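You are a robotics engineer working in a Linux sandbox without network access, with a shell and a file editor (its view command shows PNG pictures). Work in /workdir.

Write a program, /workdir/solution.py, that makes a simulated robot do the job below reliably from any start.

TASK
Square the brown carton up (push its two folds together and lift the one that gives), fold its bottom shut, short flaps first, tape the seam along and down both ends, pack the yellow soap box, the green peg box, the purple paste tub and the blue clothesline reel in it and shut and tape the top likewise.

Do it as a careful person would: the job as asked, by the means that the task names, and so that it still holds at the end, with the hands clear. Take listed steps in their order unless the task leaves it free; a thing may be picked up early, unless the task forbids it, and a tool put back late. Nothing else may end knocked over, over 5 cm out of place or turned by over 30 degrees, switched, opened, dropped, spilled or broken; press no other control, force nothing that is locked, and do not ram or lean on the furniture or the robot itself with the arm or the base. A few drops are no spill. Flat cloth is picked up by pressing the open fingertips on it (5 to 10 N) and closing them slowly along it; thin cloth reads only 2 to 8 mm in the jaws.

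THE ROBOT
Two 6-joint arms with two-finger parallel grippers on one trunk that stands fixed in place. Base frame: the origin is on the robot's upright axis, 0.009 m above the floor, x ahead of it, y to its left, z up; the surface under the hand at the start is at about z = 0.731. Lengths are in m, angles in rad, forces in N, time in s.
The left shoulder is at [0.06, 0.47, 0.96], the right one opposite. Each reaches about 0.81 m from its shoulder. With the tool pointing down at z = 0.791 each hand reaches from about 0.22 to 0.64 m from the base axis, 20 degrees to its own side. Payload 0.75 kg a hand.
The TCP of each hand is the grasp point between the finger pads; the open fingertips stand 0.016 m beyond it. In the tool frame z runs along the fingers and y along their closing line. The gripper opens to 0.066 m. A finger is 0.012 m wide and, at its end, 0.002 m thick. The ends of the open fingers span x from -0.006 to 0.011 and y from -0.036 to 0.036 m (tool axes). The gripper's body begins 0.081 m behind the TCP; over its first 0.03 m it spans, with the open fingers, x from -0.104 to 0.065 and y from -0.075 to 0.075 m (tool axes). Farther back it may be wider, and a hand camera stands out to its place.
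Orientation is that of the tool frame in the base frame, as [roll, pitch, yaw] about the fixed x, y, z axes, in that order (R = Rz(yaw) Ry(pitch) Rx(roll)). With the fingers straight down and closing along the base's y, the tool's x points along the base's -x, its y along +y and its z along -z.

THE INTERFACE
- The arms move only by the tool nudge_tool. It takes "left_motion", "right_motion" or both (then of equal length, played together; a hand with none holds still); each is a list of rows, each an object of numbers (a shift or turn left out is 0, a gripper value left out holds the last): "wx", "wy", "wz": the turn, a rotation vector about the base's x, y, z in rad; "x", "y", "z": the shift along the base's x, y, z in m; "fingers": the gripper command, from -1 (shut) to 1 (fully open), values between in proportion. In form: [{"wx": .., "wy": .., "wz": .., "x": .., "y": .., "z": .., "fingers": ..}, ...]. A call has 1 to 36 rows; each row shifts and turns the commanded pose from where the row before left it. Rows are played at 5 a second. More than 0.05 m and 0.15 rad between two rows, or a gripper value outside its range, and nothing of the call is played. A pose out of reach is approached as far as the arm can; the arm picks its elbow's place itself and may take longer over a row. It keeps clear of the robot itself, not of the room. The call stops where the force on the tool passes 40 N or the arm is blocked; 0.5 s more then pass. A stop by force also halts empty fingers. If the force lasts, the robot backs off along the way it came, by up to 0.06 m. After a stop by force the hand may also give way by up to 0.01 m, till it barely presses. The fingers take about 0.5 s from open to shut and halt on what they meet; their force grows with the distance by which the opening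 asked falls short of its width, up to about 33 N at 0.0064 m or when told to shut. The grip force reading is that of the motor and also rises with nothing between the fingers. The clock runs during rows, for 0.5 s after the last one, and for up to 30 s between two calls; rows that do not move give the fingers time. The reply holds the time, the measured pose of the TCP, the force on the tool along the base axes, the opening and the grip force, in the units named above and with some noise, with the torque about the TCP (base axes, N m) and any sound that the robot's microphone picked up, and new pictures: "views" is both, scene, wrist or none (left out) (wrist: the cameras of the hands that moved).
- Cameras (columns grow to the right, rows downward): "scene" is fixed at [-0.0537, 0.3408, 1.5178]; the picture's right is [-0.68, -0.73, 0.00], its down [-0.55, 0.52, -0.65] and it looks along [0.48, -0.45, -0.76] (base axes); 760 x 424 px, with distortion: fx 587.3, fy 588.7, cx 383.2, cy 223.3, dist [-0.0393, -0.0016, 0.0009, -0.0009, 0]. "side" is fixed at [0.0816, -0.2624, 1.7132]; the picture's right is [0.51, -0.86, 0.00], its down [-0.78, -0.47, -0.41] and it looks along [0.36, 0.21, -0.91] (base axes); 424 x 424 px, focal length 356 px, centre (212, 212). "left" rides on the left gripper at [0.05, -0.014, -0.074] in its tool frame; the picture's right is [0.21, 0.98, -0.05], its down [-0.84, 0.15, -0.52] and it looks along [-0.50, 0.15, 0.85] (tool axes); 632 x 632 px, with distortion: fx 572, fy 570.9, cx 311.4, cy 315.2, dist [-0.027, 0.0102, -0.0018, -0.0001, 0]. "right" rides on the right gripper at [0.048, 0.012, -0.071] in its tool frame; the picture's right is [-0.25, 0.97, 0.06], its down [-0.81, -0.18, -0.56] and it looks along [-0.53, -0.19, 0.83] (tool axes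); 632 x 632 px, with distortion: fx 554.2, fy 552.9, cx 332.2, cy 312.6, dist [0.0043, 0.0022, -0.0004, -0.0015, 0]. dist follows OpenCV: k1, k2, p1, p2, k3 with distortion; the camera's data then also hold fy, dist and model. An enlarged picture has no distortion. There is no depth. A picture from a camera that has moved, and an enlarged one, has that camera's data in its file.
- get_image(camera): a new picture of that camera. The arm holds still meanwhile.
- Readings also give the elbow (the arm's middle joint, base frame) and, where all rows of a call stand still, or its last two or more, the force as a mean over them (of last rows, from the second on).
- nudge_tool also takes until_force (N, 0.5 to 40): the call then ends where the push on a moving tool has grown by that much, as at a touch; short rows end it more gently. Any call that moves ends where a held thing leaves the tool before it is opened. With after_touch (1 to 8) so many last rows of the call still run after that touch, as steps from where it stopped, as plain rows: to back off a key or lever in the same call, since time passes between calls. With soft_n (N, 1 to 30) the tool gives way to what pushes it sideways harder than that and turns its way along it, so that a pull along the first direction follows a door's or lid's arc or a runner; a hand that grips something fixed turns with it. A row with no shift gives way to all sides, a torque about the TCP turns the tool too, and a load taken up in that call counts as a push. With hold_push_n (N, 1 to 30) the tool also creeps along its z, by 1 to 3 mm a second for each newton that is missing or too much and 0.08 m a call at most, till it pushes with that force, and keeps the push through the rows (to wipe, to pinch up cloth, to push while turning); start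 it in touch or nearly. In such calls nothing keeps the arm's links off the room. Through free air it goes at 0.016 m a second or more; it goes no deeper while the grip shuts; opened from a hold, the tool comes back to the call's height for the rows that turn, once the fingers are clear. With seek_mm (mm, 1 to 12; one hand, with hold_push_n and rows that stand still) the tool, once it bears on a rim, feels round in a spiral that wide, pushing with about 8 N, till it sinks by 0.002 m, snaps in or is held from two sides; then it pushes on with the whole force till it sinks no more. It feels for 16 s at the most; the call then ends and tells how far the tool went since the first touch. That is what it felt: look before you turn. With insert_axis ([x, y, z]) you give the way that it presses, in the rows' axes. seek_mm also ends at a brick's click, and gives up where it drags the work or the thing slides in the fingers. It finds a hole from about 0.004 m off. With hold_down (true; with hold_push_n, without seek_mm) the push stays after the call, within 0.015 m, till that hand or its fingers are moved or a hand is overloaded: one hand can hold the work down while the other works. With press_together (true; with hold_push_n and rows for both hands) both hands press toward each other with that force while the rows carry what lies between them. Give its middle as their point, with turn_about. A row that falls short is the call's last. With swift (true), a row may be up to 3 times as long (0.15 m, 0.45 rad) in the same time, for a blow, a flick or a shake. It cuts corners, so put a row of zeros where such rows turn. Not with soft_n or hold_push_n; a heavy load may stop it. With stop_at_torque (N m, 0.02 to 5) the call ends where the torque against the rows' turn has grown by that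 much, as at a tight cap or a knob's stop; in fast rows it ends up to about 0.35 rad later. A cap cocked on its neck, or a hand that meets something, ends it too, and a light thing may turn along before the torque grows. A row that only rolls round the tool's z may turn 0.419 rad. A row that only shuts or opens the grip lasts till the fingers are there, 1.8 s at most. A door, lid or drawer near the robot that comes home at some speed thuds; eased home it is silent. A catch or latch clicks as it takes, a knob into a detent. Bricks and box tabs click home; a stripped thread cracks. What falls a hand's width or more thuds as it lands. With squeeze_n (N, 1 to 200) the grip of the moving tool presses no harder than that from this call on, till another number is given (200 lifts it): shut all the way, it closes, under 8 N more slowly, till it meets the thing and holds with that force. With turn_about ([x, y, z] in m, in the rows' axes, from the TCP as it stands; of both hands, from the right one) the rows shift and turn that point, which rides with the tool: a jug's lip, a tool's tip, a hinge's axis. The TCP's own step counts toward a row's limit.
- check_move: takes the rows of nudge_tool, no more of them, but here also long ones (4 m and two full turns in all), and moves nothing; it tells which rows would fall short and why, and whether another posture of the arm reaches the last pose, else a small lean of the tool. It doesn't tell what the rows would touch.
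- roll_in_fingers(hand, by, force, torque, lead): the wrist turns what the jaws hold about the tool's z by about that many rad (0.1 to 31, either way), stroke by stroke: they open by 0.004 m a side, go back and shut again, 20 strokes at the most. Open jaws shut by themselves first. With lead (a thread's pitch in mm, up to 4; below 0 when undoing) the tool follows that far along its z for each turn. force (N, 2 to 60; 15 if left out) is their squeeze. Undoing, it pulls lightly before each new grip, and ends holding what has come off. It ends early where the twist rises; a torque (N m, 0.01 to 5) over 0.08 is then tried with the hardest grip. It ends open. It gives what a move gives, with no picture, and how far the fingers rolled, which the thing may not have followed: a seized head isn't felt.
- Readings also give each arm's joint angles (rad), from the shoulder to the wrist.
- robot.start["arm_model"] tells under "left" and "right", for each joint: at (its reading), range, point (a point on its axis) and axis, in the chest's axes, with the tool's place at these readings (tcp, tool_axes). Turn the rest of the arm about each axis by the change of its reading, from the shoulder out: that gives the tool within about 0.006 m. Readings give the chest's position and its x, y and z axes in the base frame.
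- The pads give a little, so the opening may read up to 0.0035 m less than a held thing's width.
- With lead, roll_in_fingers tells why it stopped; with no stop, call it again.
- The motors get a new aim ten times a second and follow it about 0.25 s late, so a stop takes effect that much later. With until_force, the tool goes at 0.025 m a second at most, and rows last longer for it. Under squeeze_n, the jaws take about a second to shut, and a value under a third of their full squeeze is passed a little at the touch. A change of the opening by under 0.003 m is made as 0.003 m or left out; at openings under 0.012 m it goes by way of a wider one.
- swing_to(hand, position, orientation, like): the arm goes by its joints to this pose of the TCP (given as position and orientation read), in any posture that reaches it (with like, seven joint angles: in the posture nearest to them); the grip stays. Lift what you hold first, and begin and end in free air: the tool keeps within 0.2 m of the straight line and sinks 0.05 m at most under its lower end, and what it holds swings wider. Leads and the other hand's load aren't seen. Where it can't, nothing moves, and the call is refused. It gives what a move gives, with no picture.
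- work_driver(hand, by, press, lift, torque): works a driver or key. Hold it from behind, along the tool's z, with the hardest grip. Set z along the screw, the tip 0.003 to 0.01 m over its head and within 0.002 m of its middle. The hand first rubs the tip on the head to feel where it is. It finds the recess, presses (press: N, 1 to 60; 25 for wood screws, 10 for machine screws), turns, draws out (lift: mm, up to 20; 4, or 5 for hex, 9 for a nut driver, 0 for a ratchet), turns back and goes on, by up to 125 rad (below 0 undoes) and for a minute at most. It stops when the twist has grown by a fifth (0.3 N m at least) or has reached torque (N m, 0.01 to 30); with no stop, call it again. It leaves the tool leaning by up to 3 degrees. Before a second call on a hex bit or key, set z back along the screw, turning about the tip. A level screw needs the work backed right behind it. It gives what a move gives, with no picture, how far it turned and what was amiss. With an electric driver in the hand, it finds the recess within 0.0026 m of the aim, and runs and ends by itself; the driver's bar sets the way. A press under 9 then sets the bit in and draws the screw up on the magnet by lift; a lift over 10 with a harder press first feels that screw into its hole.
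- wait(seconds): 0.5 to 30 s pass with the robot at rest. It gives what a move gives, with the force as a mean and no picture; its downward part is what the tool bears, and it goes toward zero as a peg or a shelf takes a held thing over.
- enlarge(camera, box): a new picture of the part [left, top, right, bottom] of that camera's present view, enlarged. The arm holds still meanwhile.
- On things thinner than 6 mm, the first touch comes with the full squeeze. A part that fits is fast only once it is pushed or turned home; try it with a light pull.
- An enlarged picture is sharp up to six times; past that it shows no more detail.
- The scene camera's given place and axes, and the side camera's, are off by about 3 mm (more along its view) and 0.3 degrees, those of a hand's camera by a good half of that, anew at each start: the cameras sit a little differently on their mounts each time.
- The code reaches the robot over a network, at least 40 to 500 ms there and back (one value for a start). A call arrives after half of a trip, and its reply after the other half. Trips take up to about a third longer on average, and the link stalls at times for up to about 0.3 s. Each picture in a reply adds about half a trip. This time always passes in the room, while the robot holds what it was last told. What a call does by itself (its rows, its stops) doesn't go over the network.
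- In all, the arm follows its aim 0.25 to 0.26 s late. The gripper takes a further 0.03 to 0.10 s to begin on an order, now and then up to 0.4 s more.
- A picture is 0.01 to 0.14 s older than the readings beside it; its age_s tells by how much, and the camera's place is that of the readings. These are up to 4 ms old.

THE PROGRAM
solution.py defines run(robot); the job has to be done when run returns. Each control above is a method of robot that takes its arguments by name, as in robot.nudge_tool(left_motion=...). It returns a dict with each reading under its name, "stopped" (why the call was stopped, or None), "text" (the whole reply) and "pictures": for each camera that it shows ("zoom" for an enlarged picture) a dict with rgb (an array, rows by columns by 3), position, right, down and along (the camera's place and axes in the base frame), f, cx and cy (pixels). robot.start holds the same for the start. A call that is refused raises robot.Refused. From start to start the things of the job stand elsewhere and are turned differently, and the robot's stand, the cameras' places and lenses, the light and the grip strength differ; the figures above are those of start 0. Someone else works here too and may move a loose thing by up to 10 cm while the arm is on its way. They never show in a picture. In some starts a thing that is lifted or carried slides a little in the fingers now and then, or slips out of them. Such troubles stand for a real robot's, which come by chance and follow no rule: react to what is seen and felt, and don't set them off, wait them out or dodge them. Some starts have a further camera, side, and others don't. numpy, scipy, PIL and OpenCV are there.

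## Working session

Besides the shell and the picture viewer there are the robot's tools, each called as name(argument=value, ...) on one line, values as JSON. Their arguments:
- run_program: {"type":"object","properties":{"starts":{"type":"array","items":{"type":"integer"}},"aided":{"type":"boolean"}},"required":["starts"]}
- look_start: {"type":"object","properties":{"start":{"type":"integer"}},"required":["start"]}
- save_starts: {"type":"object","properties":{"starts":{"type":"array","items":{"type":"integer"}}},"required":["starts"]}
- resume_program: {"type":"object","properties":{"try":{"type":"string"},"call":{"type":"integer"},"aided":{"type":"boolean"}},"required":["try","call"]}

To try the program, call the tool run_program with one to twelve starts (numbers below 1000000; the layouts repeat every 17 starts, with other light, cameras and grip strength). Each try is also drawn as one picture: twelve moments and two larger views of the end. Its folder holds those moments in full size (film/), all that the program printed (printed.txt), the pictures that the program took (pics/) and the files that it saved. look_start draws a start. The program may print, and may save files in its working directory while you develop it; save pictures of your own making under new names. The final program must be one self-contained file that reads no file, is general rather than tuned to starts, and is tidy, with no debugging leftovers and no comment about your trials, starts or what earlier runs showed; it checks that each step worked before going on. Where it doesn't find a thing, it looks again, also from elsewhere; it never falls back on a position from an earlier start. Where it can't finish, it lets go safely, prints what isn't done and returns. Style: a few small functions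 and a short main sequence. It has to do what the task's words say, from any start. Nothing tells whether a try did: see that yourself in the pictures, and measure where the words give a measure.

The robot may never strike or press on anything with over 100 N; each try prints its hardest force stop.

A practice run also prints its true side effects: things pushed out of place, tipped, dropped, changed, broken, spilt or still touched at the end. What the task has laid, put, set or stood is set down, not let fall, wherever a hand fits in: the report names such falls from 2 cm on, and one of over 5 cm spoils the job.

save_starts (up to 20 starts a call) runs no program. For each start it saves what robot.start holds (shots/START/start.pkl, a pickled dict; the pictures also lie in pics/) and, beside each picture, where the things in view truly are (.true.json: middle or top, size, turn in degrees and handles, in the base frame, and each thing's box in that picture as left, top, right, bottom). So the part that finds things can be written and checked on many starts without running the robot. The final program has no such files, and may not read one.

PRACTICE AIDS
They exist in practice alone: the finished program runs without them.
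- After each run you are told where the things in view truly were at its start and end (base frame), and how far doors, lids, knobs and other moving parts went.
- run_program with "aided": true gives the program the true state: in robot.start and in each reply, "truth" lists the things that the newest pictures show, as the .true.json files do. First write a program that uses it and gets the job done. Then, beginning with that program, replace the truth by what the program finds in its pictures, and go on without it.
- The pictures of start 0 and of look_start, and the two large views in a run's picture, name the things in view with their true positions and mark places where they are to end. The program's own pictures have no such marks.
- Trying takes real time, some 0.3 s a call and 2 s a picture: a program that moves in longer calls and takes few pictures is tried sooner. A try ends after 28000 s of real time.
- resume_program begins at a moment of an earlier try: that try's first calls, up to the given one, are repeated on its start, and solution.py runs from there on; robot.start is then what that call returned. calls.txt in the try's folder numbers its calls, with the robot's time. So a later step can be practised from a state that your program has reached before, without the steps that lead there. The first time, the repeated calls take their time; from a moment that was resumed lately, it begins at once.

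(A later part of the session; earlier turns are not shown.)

```bash
cd /workdir; cat dev/job2.py dev/job3.py
```

```text
from job1 import *

# ---------------------------------------------------------------- folding the flaps

FAR, LEFT, NEAR, RIGHT = range(4)
ON_FLAPS, ON_BOTTOM = .187, .105


def flap(K, which, angle):
    """A flap's frame: x points outward, y along the hinge and z along the flap."""
    return K @ pose(R=rot(Z, 90 * which)) @ pose((.12, 0, -.004) if which % 2 else (.085, 0, 0), rot(Y, -angle))


def see_carton(bench, *flaps):
    """Looks at the standing carton, whose flaps should be at the given angles; gives its pose."""
    carton = bench.things['carton']
    carton.form[1:1 + len(flaps)] = flaps
    bench.look(carton, (3, 8, 8, 8, 8))
    return carton.T


def push_strokes(K, side):
    """The edge of the lower pad pushes a short flap down."""
    def stroke(turn, roll, lever):
        poses = []
        for angle, off in [(0, .035)] + [(a, .003) for a in (0, 0, 8, 16, 24, 32, 40, 50, 60, 70, 80, 90, 96, 75, 50)] + [(40, .03)]:
            R = K[:3, :3] @ aim(turn - 90 * side, min(35, 28 + .7 * angle), roll)
            poses.append(tip_at(place(flap(K, 2 - side, angle), (off, -.038 * side, lever)) + .02 * R[:, 1] * np.sign(R[2, 1]), R))
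        return poses
    return [(abs(turn) / 20 + 200 * (.064 - lever), stroke(turn, roll, lever))
            for turn, roll, lever in product((0, -15, 15), (90, -90), (.064, .056))]


def crease_strokes(K):
    """The jaws straddle the right wall and squeeze its flap against it."""
    way = ((0, 100), (8, 50), (13, 30), (19, 12), (19, -2), (20, -14), (20, -23), (19, -30), (16, -33), (13, -36), (13, -38),
           (13, -38), (22, -25), (22, 100))
    return [(abs(tilt - 5) / 5, [K @ tip_at(vec(24, y - 122, z - 4) / 1000, rot(Y, -25) @ rot(X, -tilt) @ aim(90, 90, 90)) for y, z in way])
            for tilt in (5, 15, -5)]


def turn_strokes(K, side):
    """The fingers pinch the end of a long flap and turn it down."""
    def stroke(down, roll):
        T = tip_at((0, .097, .072 - down * 2e-4), aim(-90, down, roll))
        poses = [flap(K, 1 - side, angle) @ T for angle in (0, 10, 20, 30, 40, 50, 60, 70, 78, 80, 59 - 9 * side)]
        return [poses[0] @ pose(-.05 * Z)] + poses + [poses[-1] @ pose(-.05 * Z)]
    return [(abs(down - 10) / 10, stroke(down, roll)) for down, roll in product((-10, 0, 10, 20), (0, 180))]


def seam_strokes(K):
    """The open left fingers come down astride the seam."""
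    return [(abs(turn) / 10 + abs(down - 40) / 10,
             [K @ tip_at((0, .07, z), aim(turn - 90, down)) for z in (.1, .07, .06, .045, .03, .015, .006)])
            for turn, down in product((0, -15, 15, -30), (25, 33, 40, 50))]


def crease(bench, K):
    """Folds the right short flap over so far and so long that it stays down."""
    stroke = bench.go('right', crease_strokes(K), .066)
    bench.move(dict(right=stroke[1:2]))
    for part, opening in ((stroke[2:6], .044), (stroke[6:9], .026)):
        bench.follow(dict(right=part))
        bench.grip(dict(right=opening))
    bench.follow(dict(right=stroke[9:-2]))
    bench.note('deep')  # dev
    bench.rest(60)
    bench.grip(dict(right=.066))
    bench.move(dict(right=stroke[-2:-1]), push=dict(right=NONE))
    bench.move(dict(right=stroke[-1:]))


def turn_down(bench, K, hand):
    """Turns a long flap nearly shut and keeps hold of it; gives the rest of the stroke."""
    stroke = bench.go(hand, turn_strokes(K, bench.arms[hand].side), .04)
    bench.follow({hand: stroke[1:2] * 2}, 3)
    bench.grip({hand: 0})
    bench.press({hand: bench.arms[hand].push - 2 * Z})
    bench.follow({hand: stroke[2:-2]}, 4)
    return stroke[-2:]


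def fold_shut(bench):
    """Folds the upper flaps shut, the short ones first, and leaves the left hand holding the seam down."""
    K = see_carton(bench)
    strokes = {hand: bench.go(hand, push_strokes(K, arm.side), .04) for hand, arm in bench.arms.items()}
    bench.move({hand: strokes[hand][1:2] for hand in HANDS}, .05)
    bench.follow({hand: strokes[hand][2:-3] for hand in HANDS})
    bench.note('short')  # dev
    bench.rest(20)
    bench.move(dict(right=strokes['right'][-3:-1]), .05, push=dict(right=NONE))
    bench.move(dict(right=strokes['right'][-1:]), .05)
    bench.leave('right', K, (0, -.03, .04))
    crease(bench, see_carton(bench, 0, 95, 0, 55))
    near = turn_down(bench, see_carton(bench, 0, 95, 0, 95), 'right')
    bench.leave('left', K, (0, 0, .02), (0, .13, .03))
    far = turn_down(bench, see_carton(bench, 0, 90, 80), 'left')
    bench.rest(60)
    bench.move(dict(left=far[:1], right=near[:1]), .06, push=dict(left=NONE))
    bench.grip(dict(left=.03))
    bench.move(dict(left=far[1:]))
    hold = bench.go('left', seam_strokes(see_carton(bench, 48, 90, 68)), .066)
    bench.follow(dict(left=hold[1:5]))
    bench.press(dict(right=NONE))
    bench.grip(dict(right=.016))
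    bench.move(dict(right=near[1:]), .06)
    bench.follow(dict(left=hold[5:]), 10)
    bench.press(dict(left=-10 * Z))
    see_carton(bench, 90, 90, 90)


# ---------------------------------------------------------------- taping

def gun_grip(slant=30):
    """The tool's pose on the gun. The more the fingers slant along the handle, the firmer they hold it."""
    return pose(.043 * X, rot(Y, -slant) @ aim(0, 90, 180)) @ pose(.006 * Z)


def gun_strokes(G, held, spare=0):
    """The fingers come down on the handle and tip the gun up on its nose, first letting it swivel to the slant of `held`."""
    corners, pivot = np.vstack(gun_shape()['red orange yellow']) - .005 * Z, pose(.043 * X)
    inward = unit(vec(*Arm('right').shoulder[:2], G[2, 3]) - G[:3, 3])

    def stroke(slant, turn, shift, way, tip):
        swivel = rot(Y, np.degrees(np.arcsin(held[0, 2])) - slant)
        tips = [*blend(pose(), pose(R=swivel), (0, .5)), *blend(pose(R=swivel), pose(R=rot(rot(Z, way) @ Y, tip)), (0, .3, .6, 1))]
        poses = [pose(shift * (1 - T[2, 2])) @ G @ pivot @ pose(R=rot(Z, turn)) @ T @ inv(pivot) for T in tips]
        poses = [pose((G[2, 3] - .029 + spare * (.3 - T[2, 0]) - place(T, corners)[:, 2].min()) * Z) @ T @ grip
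                 for T, grip in zip(poses, blend(gun_grip(slant), held, (0, .5, 1, 1, 1, 1)))]
        return [pose(.08 * Z) @ poses[0]] + poses + [pose(.04 * Z) @ poses[-1]]
    return [(abs(slant - 20) / 40 + abs(turn) / 10 + 4 * norm(shift - .15 * G[:3, 0]) + abs(way) / 100 + (72 - tip) / 10,
             stroke(slant, turn, shift, way, tip))
            for slant, turn, shift, way, tip in product((0, 15, 28), (0, 8, -8, 16, -16), (.15 * G[:3, 0], NONE, .3 * inward, -.25 * inward),
                                                        (0, 40, -40), (72, 55))]


def gun_poses(K, held, places):
    """Tool poses from the roller's place on the carton and the gun's elevation and swing."""
    def tool(y, z, elevation, swing=0):
        R = rot(Z, swing) @ rot(X, elevation) @ np.transpose([-Y, Z, -X])
        return K @ pose((0, y, z), R) @ pose(-ROLLER) @ held
    return [tool(*numbers) for numbers in places]


def right_end_strokes(K, held):
    way = ((-.16, .03), (-.16, -.03), (-.126, -.03), (-.126, -.017), (-.126, -.003), (-.126, .008), (-.124, .034))
    return [(abs(e - 115) / 15, gun_poses(K, held, [(y, z, e) for y, z in way])) for e in (115, 125, 100, 88)]


def top_strokes(K, held, start=-.09):
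    way = [(start, .034), (start, .02)] + [(y, .0145) for y in np.linspace(-.065, .117, 9)]
    return [(abs(e - 100) / 15, gun_poses(K, held, [(y, z, np.interp(y, (0, .065, .117), (e, 86, 66))) for y, z in way]))
            for e in (100, 112, 88)]


def left_end_strokes(K, held):
    def stroke(e, swing):
        way = ((.134, .02, 50), (.145, -.002, e), (.127, -.002, e), (.127, -.014, e), (.127, -.026, e), (.127, -.039, e),
               (.139, -.046, 56), (.165, -.045, 56), (.15, .06, 75))
        return gun_poses(K, held, [(*numbers, swing) for numbers in way])
    return [((e - 29) / 3 + swing / 1.5, stroke(e, swing)) for e, swing in product((29, 33, 37), (0, 3, 6))]


def steady_strokes(K):
    """One left finger presses on the far edge of the carton; the hand keeps out of the gun's way."""
    def stroke(y, R):
        return [K @ tip_at((.068, y, z) - .033 * R[:, 1], R) for z in (.03, .004)]
    return [(20 * (.095 - y) + abs(down - 25) / 20, stroke(y, aim(turn - 90, down, roll)))
            for y, turn, down, roll in product((.095, .07), (-8, -19, -30), (16, 25, 35), (-120, -105, -135))]


def hold_gun(bench):
    return bench.check_grip(bench.things['gun'], ROLLER, [gun_grip(slant) for slant in (15, 32, 49)])


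def take_gun(bench):
    gun = bench.things['gun']
    for _ in range(3):
        stroke = bench.approach('right', gun, lambda: gun_strokes(gun.T, gun_grip()), .05)
        bench.follow(dict(right=[pose(.035 * Z) @ stroke[1]]), 3)
        if bench.follow(dict(right=[pose(.005 * Z) @ stroke[1], stroke[1]]), 3, .04) and norm(bench.lag('right')) < .01:
            bench.grip(dict(right=0), squeeze_n=12)
            if .018 < bench.width('right') < .034:
                break
        bench.grip(dict(right=.05), squeeze_n=200)
        bench.leave('right', pose(), .08 * Z)
    else:
        raise Failed('the gun cannot be gripped')
    gun.home = gun.T if gun.home is None else gun.home
    bench.carry('right', gun, .25)
    bench.move(dict(right=stroke[2:4]), .06, push=dict(right=NONE))
    bench.grip(dict(right=0), squeeze_n=200)
    gun.T = bench.measured('right') @ inv(gun_grip())
    bench.carry('right', gun, .4, (.12, .015, 0))
    bench.move(dict(right=stroke[4:]), .08)
    hold_gun(bench)


def put_gun(bench, G):
    gun = bench.things['gun']
    for _ in range(2):
        stroke = bench.go('right', [(cost, poses[:0:-1]) for cost, poses in gun_strokes(G, hold_gun(bench), .014)], but=(), enough=-.003)
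    bench.move(dict(right=stroke[1:]), .05)
    bench.follow(dict(right=[pose(-.004 * Z) @ stroke[-1]]), 2, .03, -5 * Z)
    bench.release(gun, .05, G[2, 3])
    bench.leave('right', G, .09 * Z)


def roll(bench, normal, force, most, depth, poses):
    """Leads the roller through the poses on a face, following it inward by up to `depth`.

    Where no tape is heard to unroll, it presses harder.
    """
    sunk = more = 0
    for T in poses:
        bench.heard = ''
        for more in np.arange(max(more - .5, 0), most - force + .1, 1.5):
            bench.follow(dict(right=[pose(sunk * normal) @ T]), 3, .04, (force + more) * normal)
            sunk -= bench.lag('right') @ normal
            print(f'{force + more:.0f}N{sunk * 1e3:.0f}', end=' ')  # dev
            if sunk > depth + .014:
                raise Failed('the roller finds no hold on the carton')
            sunk = np.clip(sunk, -.008, depth)
            if 'rip' in bench.heard:
                break
    bench.roller(bench.things['carton'].T)  # dev


def hang_gun(bench, K):
    """Takes the gun to the carton's right end. If its weight has swivelled it, a looser grip lets it swing back."""
    hanging, held = gun_poses(K, gun_grip(10), [(-.19, .04, 100)]), gun_grip(36)
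    bench.go('right', [(a + b, hanging + end + top) for (a, end), (b, top) in product(right_end_strokes(K, held), top_strokes(K, held))])
    if hold_gun(bench)[0, 2] > gun_grip(41)[0, 2]:
        for squeeze in (12, 200):
            bench.grip(dict(right=0), squeeze_n=squeeze)


def run_tape(bench):
    """Runs the gun up the right end, along the seam and down the left end, while the left hand steadies the carton."""
    hang_gun(bench, bench.things['carton'].T)
    K = see_carton(bench)
    held = hold_gun(bench)
    end = bench.onward('right', right_end_strokes(K, held))
    bench.move(dict(right=end[:2]))
    roll(bench, K[:3, 1], 4.5, 6, .016, end[2:6])
    wall = place(inv(K) @ bench.measured('right') @ inv(held), ROLLER)[1]
    bench.move(dict(right=end[6:]), .05, push=dict(right=NONE))
    top = bench.onward('right', top_strokes(K, held, wall + .032))
    bench.follow(dict(right=top[:1] * 2), 3)
    roll(bench, -Z, 6.5, 11, .008, top[1:5])
    bench.leave('left', K, (0, 0, .04), (.12, .15, .1))
    roll(bench, -Z, 7, 11.5, .008, top[5:-2])
    K = see_carton(bench)
    end = bench.onward('right', left_end_strokes(K, hold_gun(bench)))
    steady = bench.go('left', steady_strokes(K), .066, enough=.025, other=bench.swept('right', top[-2:] + end[:-1]))
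    bench.follow(dict(left=steady[1:]), 3)
    bench.press(dict(left=bench.arms['left'].push - 14 * Z))
    roll(bench, -Z, 4.5, 4.5, .008, top[-2:])
    bench.move(dict(right=end[:1]), .05, push=dict(right=NONE))
    bench.follow(dict(right=end[1:2]), 2, .05)
    roll(bench, -K[:3, 1], 4.5, 7.5, .014, end[2:6])
    bench.move(dict(right=end[6:7]), .05, push=dict(right=NONE))
    bench.move(dict(right=end[7:8]), .05)
    bench.leave('left', K, (0, 0, .04), (.12, .15, .1))
    bench.move(dict(right=end[8:]), .08)


def tape_tints(K, view):
    """How much more orange than the card at either side each spot is, along the seam and down both ends."""
    spots = [(vec(0, y, .002), Z) for y in np.linspace(-.108, .108, 19)]
    spots += [(vec(0, .122 * side, z), side * Y) for side, z in product((-1, 1), (-.016, -.028, -.04))]
    uv = view.project(place(K, [[spot + x * X for x in (-.05, -.012, .012, .05)] for spot, _ in spots]))
    orange, eye = sample(ndimage.uniform_filter(view.chroma @ (.5, -.85), 5), uv), place(inv(K), view.T[:3, 3])
    seen = (orange > .2).all(1) & [unit(eye - spot) @ normal > .2 for spot, normal in spots]
    return orange @ (-.5, .5, .5, -.5) * seen


def check_tape(bench):
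    """Looks at both ends, from more places if need be, till each spot of the tape has been seen."""
    carton, tints = bench.things['carton'], []
    for more, down in ((0, 40), (-30, 25), (30, 52)):
        for hand, turn in (('right', 40), ('left', 0)):
            end = Thing('end', partial(box_shape, 'orange'), carton.T @ pose((0, .13 * bench.arms[hand].side, -.05)), (.1, .002, .05))
            bench.watch(hand, end, turn + more, down=down, distance=.35)
        K = see_carton(bench, 90, 90, 90)
        tints += [tape_tints(K, view) for view in bench.views(carton)]
        print('   tint', *np.int32(np.max(tints, 0) * 100))  # dev
        if np.max(tints, 0).min() > .14:
            return
    raise Failed('the tape has a gap')


def tape(bench, rest):
    """Tapes the upper seam; afterwards the gun is laid at `rest`."""
    if not bench.arms['left'].push.any():
        hold = bench.go('left', seam_strokes(see_carton(bench)), .066)
        bench.follow(dict(left=hold[1:]), 10)
        bench.press(dict(left=-10 * Z))
        see_carton(bench, 90, 90, 90)
    take_gun(bench)
    run_tape(bench)
    put_gun(bench, rest)
    check_tape(bench)


# ---------------------------------------------------------------- standing the carton up and turning it over

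def raise_strokes(K, site):
    """The right hand pinches the upper bottom flap of the lying carton and carries the carton upright to the site."""
    middles = blend(K @ pose(-.0505 * Z, rot(Y, 90)), site @ pose(-.0505 * Z), (.1, .3, .6, .9, 1, 1))
    way = [pose((*M[:2, 3], site[2, 3] - ON_FLAPS + up + rot(Y, angle)[0] @ (.089, 0, .1365)), M[:3, :3] @ rot(Y, angle - 90 + sag))
           @ pose(.0505 * Z) for M, angle, up, sag in zip(middles, (20, 45, 70, 90, 90, 90), (.01, .02, .03, .03, .025, 0), (0, 2, 3, 0, 0, 0))]

    def stroke(y, slant, roll):
        T = tip_at((.002, y, .05 + slant * 2e-4), aim(-90, 90 + slant, roll))
        poses = [pose(-.012 * Z) @ flap(K, FAR, -20) @ T] + [flap(W, FAR, 0) @ T for W in way]
        return [poses[0] @ pose(-.06 * Z)] + poses + [poses[-1] @ pose(-.05 * Z)]
    return [(abs(y) * 20, stroke(y, slant, roll))
            for (y, slant), roll in product(((.04, -25), (0, 0), (0, 25), (-.04, 45), (-.065, 60), (-.085, 80)), (0, 180))]


def flip_strokes(K, site, side):
    """The hands clamp the carton by its ends; the right one rolls it over, and the left one is its pivot."""
    start, end = K @ pose(-.064 * Z), site @ pose(-.039 * Z)
    way = blend(start, end, np.linspace(0, 1, 7))
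    way[:, 2, 3] = K[2, 3]

    def grip(out, tilt, roll):
        return tip_at((0, side * (.122 + out), 0), aim(-90 * side, tilt, roll))

    def stroke(roll):
        return ([pose(.08 * Z) @ start @ grip(.03, 14, roll), start @ grip(.03, 14, roll), start @ grip(0, 14, roll)]
                + [T @ grip(0, 0 if roll else 7, roll * (1 - i / 6)) for i, T in enumerate(way)]
                + [pose(up * Z) @ end @ grip(out, 14, 0) for up, out in ((.02, 0), (0, 0), (0, .025), (.1, .03))])
    return [(0, stroke(roll)) for roll in ((0,) if side > 0 else (180, -180))]


def sites(bench, height):
    """Poses for the carton, the cheaper the better both arms reach round it."""
    return [(10 * np.hypot(x - .39, y + .21) + abs(yaw - 60 - 180 * y) / 10, pose((x, y, bench.table + height), rot(Z, yaw)))
            for x, y, yaw in product(np.arange(.33, .48, .02), np.arange(-.29, -.08, .02), range(0, 40, 5))]


def working_costs(bench, K):
    """The costs of shutting and taping the carton where it stands at K."""
    for strokes in (left_end_strokes, right_end_strokes, top_strokes):
        yield bench.rate('right', strokes(K, gun_grip(38)), .026, ('carton', 'gun'))
    yield bench.rate('right', crease_strokes(K), .066)
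    for hand, strokes in product(HANDS, (push_strokes, turn_strokes)):
        yield bench.rate(hand, strokes(K, bench.arms[hand].side), .04, ('carton', *GOODS))


def stand_up(bench):
    """Stands the carton bottom up and square where the arms can work on it."""
    def costs(K):
        yield bench.crowding(carton, .02, .03)
        yield from working_costs(bench, K)
        yield bench.rate('right', raise_strokes(start, K), .05)
        yield bench.rate('right', grasps, .05, ('gun',), 0)
        for hand, arm in bench.arms.items():
            yield bench.rate(hand, [(0, poses[:10]) for _, poses in flip_strokes(K, K, arm.side)], .025, ('carton', 'gun'))

    carton = bench.things['carton']
    start, grasps = carton.T, gun_strokes(bench.things['gun'].T, gun_grip())
    site = bench.best_place(carton, sites(bench, ON_FLAPS), costs)
    stroke = bench.approach('right', carton, lambda: raise_strokes(carton.T, site), .05)
    bench.move(dict(right=stroke[1:2]), .06)
    bench.grip(dict(right=0))
    bench.move(dict(right=stroke[2:-2]), .07)
    carton.T = pose(.02 * Z) @ site
    bench.watch('left', carton, down=60)
    bench.look(carton, (3, 4), (.02, .02, .01, .05, .05, .1))
    grip = inv(level(carton.T, site[2, 3])) @ stroke[-2]
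    tipped = site @ pose((-.087, 0, -ON_FLAPS - .002), rot(Y, -4)) @ pose((.087, 0, ON_FLAPS))
    bench.move(dict(right=[pose(.015 * Z) @ tipped @ grip, tipped @ grip]), .04)
    carton.T = tipped
    for _ in range(4):
        bench.look(carton, (3, 4), (.02, .02, .005, .02, .03, .1))
        if abs(carton.form[0]) < 1:
            break
        grip = pose(-np.clip(carton.form[0], -6, 6) * .003 * Y) @ grip
        bench.move(dict(right=[tipped @ grip]), .03)
    bench.move(dict(right=[site @ grip]), .03)
    bench.grip(dict(right=.05))
    bench.leave('right', bench.tool('right'), (0, 0, -.05))
    carton.T = site
    see_carton(bench, 0)


def tape_bottom(bench):
    """Tapes the bottom and lays the gun where it is out of the way of the hand that turns the carton over."""
    def costs(G):
        yield bench.crowding(gun, .03)
        yield min(bench.rate('right', flip_strokes(K, pose((ON_BOTTOM - ON_FLAPS) * Z) @ K, -1), .05, enough=.025), 30)
        yield bench.rate('right', gun_strokes(G, gun_grip()), .05, ('gun',), 0)

    gun, K = bench.things['gun'], bench.things['carton'].T
    shifts = [vec(x, y, 0) for x, y in product(np.arange(-.15, .16, .05), np.arange(-.2, .01, .05))]
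    tape(bench, bench.best_place(gun, [(5 * norm(shift), pose(shift) @ gun.T) for shift in shifts], costs))


def tape_top(bench):
    tape(bench, bench.things['gun'].home)


def turn_over(bench):
    def costs(site):
        yield bench.crowding(carton, .015, .03)
        for hand, arm in bench.arms.items():
            yield bench.rate(hand, flip_strokes(K, site, arm.side), .025)
        yield from working_costs(bench, site)

    def both(first, last):
        return {hand: strokes[hand][first:last] for hand in HANDS}

    def clamp(T, down=0):
        return {hand: -10 * arm.side * T[:3, 1] - down * Z for hand, arm in bench.arms.items()}

    carton, K = bench.things['carton'], see_carton(bench)
    shut, upright = carton.form, vec(-carton.form[0], 0, 0, 0, 0, 90)
    carton.form = upright
    site = bench.best_place(carton, sites(bench, ON_BOTTOM), costs)
    carton.form = shut
    strokes = {hand: bench.go(hand, flip_strokes(K, site, arm.side), .05 * (hand == 'right')) for hand, arm in bench.arms.items()}
    bench.move(both(1, 2))
    bench.follow({hand: blend(*strokes[hand][1:3], (.8, 1)) for hand in HANDS}, 2)
    bench.press(clamp(K))
    bench.move(both(3, 4), .06)
    bench.move(both(4, 10), .08, push=clamp(site))
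    bench.note('180')  # dev
    bench.move(both(10, 11), .08)
    bench.move(both(11, 12), .03, push=clamp(site, 2))
    bench.press(dict(left=NONE, right=NONE))
    bench.move(both(12, 14), .08)
    carton.T, carton.form = site, upright
    see_carton(bench)
from job2 import *

# ---------------------------------------------------------------- packing

SLOTS = {'soap box': (-.048, .066), 'peg box': (.042, .06), 'paste tub': (.042, -.022), 'clothesline reel': (-.048, -.016)}


def grip_on(turn, tilt, pitch):
    """A grip across a good, in its frame: turned, tilted toward one finger and pitched about the closing line."""
    R = rot(Z, turn) @ rot(X, tilt) @ rot(Y, pitch) @ aim(0, 90)
    return tip_at(.008 * R[:, 2] * (1, 1, 0) + max(.015, .004 + .033 * abs(R[2, 1])) * Z, R)


def down_to(T, height=.07):
    return [pose(height * Z) @ T, T]


def turns_of(good):
    return range(0, 360, 180 if len(good.form) == 3 else 30)


def slot_of(bench, good):
    """Where a good is let go; it leans toward the middle, since only there the hand fits in."""
    x, y = SLOTS[good.name]
    return bench.things['carton'].T @ pose((x, y, -.085), rot(Y, -555 * x) @ rot(Z, 90))


def packing_grips(bench, good):
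    """The grips, with their costs, with which the right hand best reaches into the carton."""
    blocks = bench.room('carton', *GOODS) + list(bench.things['carton'].blocks(False))
    rated = [(abs(pitch) / 30 + bench.choose('right', [(0, down_to(slot_of(bench, good) @ grip_on(turn, 0, pitch), .21))],
                                             blocks, good.form[-2] + .012, None, .008)[0], turn, pitch)
             for turn, pitch in product((0, 180), (0, -15, 15, -22, 22))]
    return [(cost, grip_on(turn, 0, pitch)) for (cost, _, pitch), turn in product(sorted(rated)[:4], turns_of(good))]


def ground(bench, T):
    """The height of the board or of the table under T."""
    over = block_distance(level(T, bench.table)[:3, 3], bench.things['board'].blocks()) < .001
    return bench.table + .012 * over


def is_packed(bench, good):
    corners = place(inv(bench.things['carton'].T), good.corners())
    return (np.abs(corners.mean(0)[:2]) < (.075, .11)).all() and corners[:, 2].max() < -.005


def find_good(bench, good):
    """Looks for a good that is not where it should be, with the nearer hand first."""
    last = level(good.T, bench.table + .006)
    for hand in HANDS[::1 if last[1, 3] > 0 else -1]:
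        with suppress(Failed):
            good.T = last
            bench.find(hand, good, .3, range(0, 180, 15))
            good.T = level(good.T, ground(bench, good.T))
            return
    raise Failed(f'the {good.name} is not to be seen')


def pick(bench, hand, good, grips):
    """Takes a good with the best of the grips."""
    stroke = bench.approach(hand, good, lambda: [(cost, down_to(good.T @ grip)) for cost, grip in grips], .066)
    good.home = level(good.T, ground(bench, good.T))
    low = good.home @ inv(good.T) @ stroke[1]
    if not bench.follow({hand: [pose(.03 * Z) @ low, low, low]}, 2, .05) or norm(bench.lag(hand)) > .012:
        raise Failed(f'the fingers do not get round the {good.name}')
    bench.grip({hand: 0}, squeeze_n=10)
    if abs(bench.width(hand) - good.form[-2]) > .01:
        raise Failed(f'the {good.name} is not between the fingers')
    bench.carry(hand, good, .1)
    bench.move({hand: stroke[:1]}, .08, push={hand: NONE})
    bench.check_grip(good)


def set_down(bench, good, T, height, turns=(0,)):
    """Lowers the held good from a height to the pose T and lets go."""
    hand, blocks = good.hand, bench.room('carton', *GOODS) + list(bench.things['carton'].blocks(False))
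    strokes = [(0, down_to(T @ pose(R=rot(Z, turn)) @ good.grip, height)) for turn in turns]
    stroke = bench.choose(hand, strokes, blocks, bench.width(hand), None, .008)[1]
    if stroke is None:
        raise Failed(f'the {hand} hand cannot set the {good.name} down')
    goal = bench.go(hand, [(0, stroke)], enough=-1)[1] @ inv(good.grip)
    low = goal @ bench.check_grip(good)
    bench.follow({hand: [pose(z * Z) @ low for z in np.linspace(height, 0, int(height / .05) + 2)] + [low]}, 2, .08)
    bench.press({hand: NONE})
    bench.release(good, bench.width(hand) + .012, T[2, 3])
    bench.move({hand: [low @ pose(-.025 * Z), pose(height * Z) @ low @ pose(-.01 * Z)]}, .08)


def hand_over(bench, good, right_grips):
    """The left hand sets a good down where the right one can take it."""
    def costs(T):
        yield bench.crowding(good, .005) if T[2, 3] == bench.table else 1000 * max(0, block_distance(good.corners()[::2], [top]).max())
        yield bench.rate('right', [(cost, down_to(T @ grip)) for cost, grip in right_grips], .066, (good.name,), .003)
        yield bench.rate('left', [(cost, down_to(T @ grip)) for cost, grip in left_grips], .066, (good.name,), .003)

    def rated(grips, T):
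        return sorted([(cost + bench.rate('left', [(0, down_to(T @ grip))], .066, (good.name,), .003), grip) for cost, grip in grips],
                      key=lambda g: g[0])

    top = next(bench.things['board'].blocks())
    left_grips = rated([(abs(tilt) / 6 + abs(pitch) / 30, grip_on(turn, tilt, pitch))
                        for turn, tilt, pitch in product(turns_of(good), (0, 12, -12, 22, -22), range(-45, 46, 15))], good.T)[:8]
    spot = bench.best_place(good, [(3 * np.hypot(x - .35, y), pose((x, y, bench.table + z), rot(Z, yaw))) for x, y, z, yaw in product(
        np.arange(.28, .5, .04), np.arange(-.08, .13, .04), (0, .012), range(0, 360, 30))], costs)
    pick(bench, 'left', good, rated(left_grips, spot)[:1])
    set_down(bench, good, spot, .07)
    bench.watch('left', bench.things['carton'], 20, down=45, distance=.55)


def put_in(bench, good):
    grips = packing_grips(bench, good)
    if bench.rate('right', [(cost, down_to(good.T @ grip)) for cost, grip in grips], .066, (good.name,), .003) > grips[0][0] + 1.5:
        hand_over(bench, good, grips)
    pick(bench, 'right', good, grips)
    see_carton(bench)
    set_down(bench, good, slot_of(bench, good), .21, turns_of(good))
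    good.T = level(good.T, bench.table + .009)
    bench.watch('right', good, down=80, distance=.38)
    bench.look(good, spread=(.02, .02, .003, .05, .05, .1))
    bench.inside()  # dev


def pack(name, bench):
    good = bench.things[name]
    if good.home is not None:
        find_good(bench, good)
    if not is_packed(bench, good):
        good.home = good.T
        put_in(bench, good)
    if not is_packed(bench, good):
        raise Failed(f'the {name} is not in the carton')


# ---------------------------------------------------------------- the job

STEPS = [('finding the things', survey), ('squaring the carton up', square_up), ('standing it bottom up', stand_up),
         ('folding the bottom shut', fold_shut), ('taping the bottom', tape_bottom), ('turning the carton upright', turn_over),
         *[(f'packing the {name}', partial(pack, name)) for name in SLOTS],
         ('folding the top shut', fold_shut), ('taping the top', tape_top)]


def let_go(bench):
    """Sets down what is held where it came from, and draws the hands back."""
    for thing in bench.things.values():
        with suppress(Failed):
            if thing.hand and thing.name in GOODS:
                bench.check_grip(thing)
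                set_down(bench, thing, thing.home, .07)
            elif thing.hand:
                put_gun(bench, thing.home)
        if thing.hand and bench.width(thing.hand) < .012:
            bench.release(thing, .02, thing.home[2, 3])
    for hand, arm in bench.arms.items():
        with suppress(Failed):
            if not arm.mass:
                bench.grip({hand: min(bench.width(hand) + .015, .066)}, squeeze_n=200)
            if gap(arm.balls(arm.q), bench.room()) < .02:
                bench.leave(hand, pose(), .02 * Z - .06 * bench.tool(hand)[:3, 2])


def attempt(bench, step, tries=4):
    """Does a step, and again if it did not work; gives what went wrong at the last try, or None."""
    for _ in range(tries):
        try:
            return step(bench)
        except (Failed, bench.robot.Refused) as error:
            trouble = error
            bench.failed(error)  # dev
            let_go(bench)
    return trouble


def run(robot):
    bench = Bench(robot)
    for i, (_, step) in enumerate(STEPS):
        trouble = attempt(bench, step)
        if trouble:
            print(f'Stopped because {trouble}. Not done:', '; '.join(words for words, _ in STEPS[i:]))
            return
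```

resume_program(try="088_start17", call=367, aided=true)

```text
start 17: the program ran to its end; ended at 1150 s after 113 calls; force stops 0; side effects: none; picture: runs/095_start17/film.png
truly, at the start (base frame, m): brown carton middle [0.299, -0.134, 0.732], turned -88.0 degrees; yellow soap box middle [0.591, 0.132, 0.758], turned -82.0 degrees; brown carton inside top [0.255, -0.135, 0.819], turned -88.0 degrees; green peg box middle [0.493, 0.149, 0.76], turned -43.0 degrees; purple paste tub middle [0.4, 0.078, 0.762], turned 71.0 degrees; blue clothesline reel middle [0.38, 0.152, 0.761], turned 101.0 degrees; brown carton back top flap middle [0.398, -0.301, 0.742], turned to 0.0 degrees (shut 90.0, open 0.0); brown carton back wall middle [0.304, -0.304, 0.742], turned to 178.0 degrees (shut 90.0, open 0.0); brown carton front top flap middle [0.393, -0.132, 0.732], turned to 0.0 degrees (shut 90.0, open 0.0); brown carton left top flap middle [0.388, -0.097, 0.739], turned to 0.0 degrees (shut 90.0, open 0.0); brown carton left wall middle [0.299, -0.099, 0.739], turned to 2.0 degrees (shut 90.0, open 0.0); brown carton back bottom flap middle [0.21, -0.307, 0.742], turned to 0.0 degrees (shut 90.0, open 0.0); brown carton front bottom flap middle [0.206, -0.137, 0.732], turned to 0.0 degrees (shut 90.0, open 0.0); brown carton left bottom flap middle [0.209, -0.102, 0.739], turned to 0.0 degrees (shut 90.0, open 0.0); carton leaflet middle [0.676, -0.295, 0.863], turned -95.0 degrees; red tape gun middle [0.366, -0.573, 0.76], turned 55.0 degrees
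truly, at the end (base frame, m): brown carton middle [0.238, -0.245, 0.867], turned -68.0 degrees; yellow soap box middle [0.591, 0.132, 0.758], turned -82.0 degrees; brown carton inside top [0.319, -0.213, 0.912], turned -68.0 degrees; green peg box middle [0.493, 0.149, 0.76], turned -43.0 degrees; purple paste tub middle [0.4, 0.078, 0.762], turned 71.0 degrees; blue clothesline reel middle [0.38, 0.152, 0.761], turned 101.0 degrees; goods board middle [0.486, 0.122, 0.736], turned 100.0 degrees; brown carton left wall middle [0.275, -0.102, 0.867], turned to 87.9 degrees (shut 90.0, open 0.0); brown carton right bottom flap middle [0.35, -0.288, 0.911], turned to 93.1 degrees (shut 90.0, open 0.0); brown carton right wall middle [0.364, -0.329, 0.867], turned to 87.9 degrees (shut 90.0, open 0.0); brown carton left bottom flap middle [0.289, -0.143, 0.914], turned to 90.0 degrees (shut 90.0, open 0.0); brown carton left top flap middle [0.275, -0.102, 0.777], turned to 0.1 degrees (shut 90.0, open 0.0); brown carton front bottom flap middle [0.278, -0.229, 0.918], turned to 90.2 degrees (shut 90.0, open 0.0); brown carton back bottom flap middle [0.361, -0.202, 0.918], turned to 90.2 degrees (shut 90.0, open 0.0); brown carton right top flap middle [0.364, -0.329, 0.777], turned to 0.0 degrees (shut 90.0, open 0.0); brown carton back wall middle [0.402, -0.187, 0.867], turned to 92.1 degrees (shut 90.0, open 0.0)
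truly, parts that move: brown carton back top flap turns from 90 (shut) to 0 (open) degrees: 0 at the start, 0 to 0.7 on the way, 0.7 at the end; brown carton back wall turns from 90 (shut) to 0 (open) degrees: 178 at the start, 92.1 to 178 on the way, 92.1 at the end; brown carton front top flap turns from 90 (shut) to 0 (open) degrees: 0 at the start, 0 to 1.4 on the way, 1.1 at the end; brown carton left top flap turns from 90 (shut) to 0 (open) degrees: 0 at the start, 0 to 0.1 on the way, 0.1 at the end; brown carton left wall turns from 90 (shut) to 0 (open) degrees: 2 at the start, 2 to 87.9 on the way, 87.9 at the end; brown carton back bottom flap turns from 90 (shut) to 0 (open) degrees: 0 at the start, 0 to 90.3 on the way, 90.2 at the end; brown carton front bottom flap turns from 90 (shut) to 0 (open) degrees: 0 at the start, 0 to 90.3 on the way, 90.2 at the end; brown carton left bottom flap turns from 90 (shut) to 0 (open) degrees: 0 at the start, 0 to 90 on the way, 90 at the end
```

```bash
cd /workdir; dev/l 095 367 | head -60; cat dev/job1.py
```

```text
369 go right 120 of 360 0.1 (-36 11 124 21 46 74)
373 gun q0.66 (328 -656)55 err (2 3 -1)(3 2 -1)
384 held(38 0 -6)a32 w22 gun q0.57 (407 -545)53 err (1 2 -4)(-1 -2 -6)
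386 go right 0 of 12 0.0 (-19 -31 135 91 41 -90)
390 held(41 -1 -10)a31 w22 gun q0.54 (395 -469)-157 err (-1 1 0)(0 1 1)
393 carton q0.98 (318 -217)21 err (0 -1 0) r(0 0 0) -2/-2 91/90 90/90 90/90 96/93
397 held(43 0 -10)a31 w22 gun q0.53 (396 -470)-157 err (0 0 1)(-1 3 2)
r 4N-2 4N0 6N0 r 6N4 5N4    404 roller (-1 -122 8) true (0 -138 -5)
6N1 r 8N1 r 8N-3 r 7N-4 r 6N-3    413 roller (0 -18 18) true (4 -18 14)
r r 7N-3 r 7N-2 r 7N-3 r 7N-4    420 roller (-1 71 18) true (-1 72 14)
423 carton q0.97 (318 -217)21 err (0 -1 0) r(0 0 0) -2/-2 89/90 90/90 89/90 96/93
427 held(39 2 -7)a31 w22 gun q0.74 (298 -154)-162 err (0 0 1)(-1 2 0)
428 go left 21 of 54 0.0 (-50 38 70 -73 46 -28)
r 4N-4 r 4N-5    433 roller (-1 122 14) true (-2 118 15)
r 4N1 4N3 6N9 r 8N17 7N19 6N19    442 roller (1 108 -33) true (-16 136 -63)
[447] snap    450 held(36 1 -7)a34 w22 gun q0.62 (251 -55)-159 err (0 0 4)(-5 1 1)
451 go right 240 of 360 0.2 (-8 24 78 -34 96 115)
454 held(33 -7 -6)a37 w22 gun q0.40 (445 -638)55 err (-5 6 -1)(6 -5 -3)
455 go right 240 of 360 0.2 (-10 25 73 -31 97 111)
461 go right 0 of 60 0.0 (-28 -25 116 17 92 -103)
462 go left 36 of 55 1.0 (-49 16 71 -9 86 81)
466 carton q0.93 (319 -216)21 err (0 0 1) r(0 0 0) -2/-2 87/90 90/90 89/90 96/93
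tint 71 69 69 68 67 67 69 71 71 71 71 75 74 76 77 75 74 73 72 29 35 1 104 101 99
471 go right 28 of 58 0.9 (-27 -34 122 17 92 -92)
472 go left 3 of 53 0.4 (-34 4 122 -54 48 121)
476 carton q0.95 (319 -214)22 err (0 2 1) r(0 0 0) -2/-2 88/90 90/90 91/90 95/93
tint 71 70 69 68 68 67 69 71 71 71 71 75 74 76 77 75 74 73 72 29 35 15 104 101 99
== 480 done: taping the bottom
from vision import *

# ---------------------------------------------------------------- surveying the table

def bed(carton):
    """The frame on the table amid the wall on which the carton lies; x points away from the robot."""
    return carton.T @ pose(rot(Z, carton.form[0]) @ vec(-.085, 0, -.0505) - .004 * X, rot(Y, 90))


def lying(carton, angle):
    """The pose and form of the lying carton if its walls are opened by the angle."""
    opened = Thing(carton.name, carton_shape, carton.T, np.r_[angle - 90, carton.form[1:]])
    return bed(carton) @ inv(bed(opened)) @ carton.T, opened.form


def survey(bench):
    """Finds the things of the job, and the errors of the arms and cameras."""
    first = list(bench.first.values())
    carton = Thing('carton', carton_shape, pose(SHELF_EDGE + (.17, -.2, -.088), rot(Y, -90)), (-88, 0, 0, 0, 0, 0))
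    bench.discover(carton, first, .25, range(-48, 49, 8))
    F = bed(carton)
    bench.table = F[2, 3]
    board = Thing('board', board_shape, F @ pose((.08, .27, 0)), (.28, .183), [carton])
    leaflet = Thing('leaflet', leaflet_shape, F @ pose((.23, -.06, 0)), (), [carton, board])
    bench.discover(board, first, .15, range(-30, 31, 10))
    bench.discover(leaflet, first, .14, range(-24, 25, 6))
    carton.rivals = [board]
    bench.find('right', carton, .1, range(-24, 25, 8))
    views = []
    for hand, (turn, roll, down, distance) in product(HANDS, ((35, 90, 55, .4), (0, 160, 45, .4), (-35, -90, 55, .4),
                                                              (0, -30, 65, .28), (20, 45, 50, .28), (0, 0, 45, .45))):
        bench.watch(hand, carton, turn, roll, down, distance)
        views.append(bench.view(hand))
    if bench.calibrate(views + [bench.view(camera, carton) for camera in bench.fixed]) < SURE:
        raise Failed('the cameras do not agree on the carton')
    F = bed(carton)
    bench.table = board.T[2, 3] = leaflet.T[2, 3] = F[2, 3]
    gun = Thing('gun', gun_shape, F @ pose((-.05, -.43, .029)))
    bench.find('right', gun, .2, range(-90, 91, 8))
    bench.find('left', board, .03, (-8, 0, 8), (.01, .01))
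    views += [bench.view(camera) for camera in bench.first]
    leaflet.fit(views, ON_TABLE)
    bench.map_table(views)
    carton.rivals, gun.backdrop = [board, gun], [carton, board, leaflet]
    views = bench.views(board)
    for name, (shape, size) in GOODS.items():
        good, forms = Thing(name, shape, board.T @ pose(.012 * Z), size), tuple(.04 * vec(*size))
        if bench.discover(good, views, .2, range(0, 180, 15), forms) < SURE:
            bench.find('left', Thing(name, shape, board.T @ pose(.012 * Z), size), .25, range(0, 180, 15), forms)


# ---------------------------------------------------------------- squaring the carton up

def blade(side, down, slant, roll):
    """Shut fingers as a blade along a fold, leaning away from it to the side and slanted toward the robot."""
    return aim(-90 * side, down) @ rot(X, -side * slant) @ rot(Z, roll)


def stop_strokes(F):
    """The left fingertips push the left fold along the table, and later make way for the rising wall."""
    def stroke(x, down, slant, roll, rise):
        way = [(vec(x, y, z + abs(slant) * 1e-4), down) for y, z in ((.131, .05), (.131, .018), (.131, .004), (.107, .004), (.114, .006))]
        way += [((x, .108, .006) + rot(X, -a) @ (0, -rise * part, .006), min(down, 138 - a)) for a, part in ((70, .5), (80, 1), (90, 1))]
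        return [F @ tip_at(p, blade(1, lean, slant, roll)) for p, lean in way + [((x, .155, .07), 48), ((x, .29, .13), 48)]]
    return [(30 * rise - 15 * x + abs(slant) / 60 + (70 - down) / 32, stroke(x, down, slant, roll, rise))
            for x, down, slant, roll, rise in product((0, -.035, -.06), (70, 62, 54), (0, 15, -15, 30, 42), (-90, 90), (.01, .035))]


def lift_strokes(F, angle):
    """The right fingertips feel the table, take the right fold and, lying in its groove, lead it up and over."""
    def stroke(x, down, slant, roll):
        def fold(a):
            return vec(x, -.132, .0095 if a else .0053 + (down - 60) * 1.2e-4) - .171 * rot(X, -max(a, angle)) @ Y
        way = [(vec(x, -.303, z), down) for z in (.05, .012, .004 + slant * 1e-4)]
        way += [(fold(0), down), (fold(14), down), (fold(14), 48)]
        way += [(fold(a), np.interp(a, (40, 90), (48, 70))) for a in range(20, 131, 10)]
        return [F @ tip_at(p, blade(-1, lean, slant, roll)) for p, lean in way]
    return [(abs(x) * 30 + slant / 30 + (down - 60) / 14, stroke(x, down, slant, roll))
            for x, down, slant, roll in product((0, -.03, .03), (60, 67, 74, 82), (0, 15, 30), (90, -90))]


def make_room(bench, carton):
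    """Slides the flat carton under a fingertip to where both hands get at its folds."""
    def costs(_):
        yield max(bench.crowding(Thing('carton', carton_shape, *lying(carton, angle)), .012, .06) for angle in (2, 12, 30, 130))
        yield bench.rate('left', stop_strokes(bed(carton)), 0, ('carton', 'table'), .015)
        yield bench.rate('right', lift_strokes(bed(carton), 2), 0, ('carton', 'table'), .012)

    def strokes(spot):
        start, end = place(bed(carton), spot), place(goal, spot)
        way = (start + .05 * Z, *np.linspace(start, end, 4), end + .05 * Z)
        return [((90 - down) / 10, [tip_at(p, aim(azimuth, down)) for p in way]) for azimuth, down in product((0, 45, 90), (90, 75, 60))]

    F = bed(carton)
    places = [(10 * np.hypot(x, y) + abs(turn) / 20 + 1.5 * any((x, y, turn)),
               pose((x, y, 0)) @ F @ pose(R=rot(Z, turn)) @ inv(F) @ carton.T)
              for x, y, turn in product((0, -.012, .012, -.03, .03, -.06, .06), np.arange(-3, 4) * .02, (0, -9, 9, -18, 18))]
    goal = bench.best_place(carton, places, costs) @ inv(carton.T) @ F
    for _ in range(4):
        off, spot = max((norm(place(goal - bed(carton), (0, y, .011))), (0, y, .011)) for y in (.04, -.21))
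        if off < .009:
            return
        stroke = bench.approach('right', carton, partial(strokes, spot), 0)
        bench.follow(dict(right=stroke[1:-1]), 8, .03, -6 * Z)
        bench.move(dict(right=stroke[-1:]), .05, push=dict(right=NONE))
        bench.discover(carton, bench.views(carton, False), .09, range(-24, 25, 6))
        bench.look(carton)


def open_walls(bench, carton, higher):
    """Pushes the folds together, lifts the right one and holds the walls beyond square till they will stay square."""
    def squeeze(angle, force, share=1.):
        push = F[:3, :3] @ rot(X, -angle) @ vec(force * skew, force, min(angle / 20, 4))
        return dict(left=-share * push * (1, 1, 0) - 5 * Z * (angle == 0), right=push)

    for _ in range(3):
        F = bed(carton)
        stop = bench.go('left', stop_strokes(F), 0, ('carton', 'table'), .012)
        lift = bench.go('right', lift_strokes(F, carton.form[0] + 90), 0, ('carton', 'table'), .012)
        if bench.look(carton) < .004:
            break
    skew = place(stop[2] - lift[2], .016 * Z) @ F[:3, 0] / .41
    bench.follow(dict(left=stop[1:2], right=lift[1:2]), 2)
    bench.follow(dict(left=stop[2:3], right=lift[2:3]), 2, .02, -10 * Z)
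    stop = list(pose(-np.clip(bench.lag('left'), -.004, .004) * Z) @ stop)
    lift = list(pose((higher - bench.lag('right')) * Z) @ lift)
    print('felt', 1e3 * bench.lag('left')[2:], 1e3 * bench.lag('right')[2:], end=' ')  # dev
    bench.move(dict(right=lift[3:4]), push=dict(right=NONE))
    bench.settle('right')
    bench.follow(dict(left=stop[3:4] * 2), 8, .03, -5 * Z)
    bench.note('pushed')  # dev
    bench.move(dict(left=stop[4:5], right=[bench.tool('right')]), .03, push=squeeze(0, 8))
    bench.move(dict(right=lift[4:6]), .05)
    bench.press(squeeze(0, 16))
    bench.note('16N')  # dev
    bench.move(dict(left=stop[4:5], right=lift[6:9]), .05, push=squeeze(40, 14))
    bench.note('40')  # dev
    bench.move(dict(left=stop[4:5], right=lift[9:11]), .05, push=squeeze(60, 16, .5))
    bench.move(dict(left=stop[5:8], right=lift[11:14]), .05, push=squeeze(90, 16, 0))
    bench.move(dict(left=stop[8:]))
    bench.note('90')  # dev
    bench.move(dict(right=lift[14:]), .05, push=dict(right=-8 * Z))
    bench.rest(60)
    bench.move(dict(right=lift[16:13:-1]), .05, push=dict(right=-5 * Z))
    bench.move(dict(right=[pose(.04 * Z) @ lift[13]]), .02, push=dict(right=NONE))


def see_lying(bench, carton):
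    """Sees where the lying carton is and how far it is open."""
    def fitted(angle):
        carton.T, carton.form = guesses[angle]
        spread = (.02, .02, .01, 0, 0, .1, 8 * (angle > 2))
        return bench.discover(carton, views, .12, (-8, 0, 8)) and carton.fit(views, spread), carton.T, carton.form

    guesses = {angle: lying(carton, angle) for angle in (2, 10, 35, 60, 90)}
    carton.T, carton.form = guesses[90]
    bench.watch('left', carton, -35, down=35)
    views = bench.views(carton, False)
    _, carton.T, carton.form = max(map(fitted, guesses), key=lambda seen: seen[0])
    if carton.form[0] < -83:
        fitted(2)
    bench.show(carton, 'square')  # dev


def square_up(bench):
    carton = bench.things['carton']
    for higher in (0, -.002, .002):
        if carton.form[0] < -83:
            make_room(bench, carton)
        open_walls(bench, carton, higher)
        see_lying(bench, carton)
        if abs(carton.form[0]) < 12:
            return
    raise Failed('the carton does not stay square')
```

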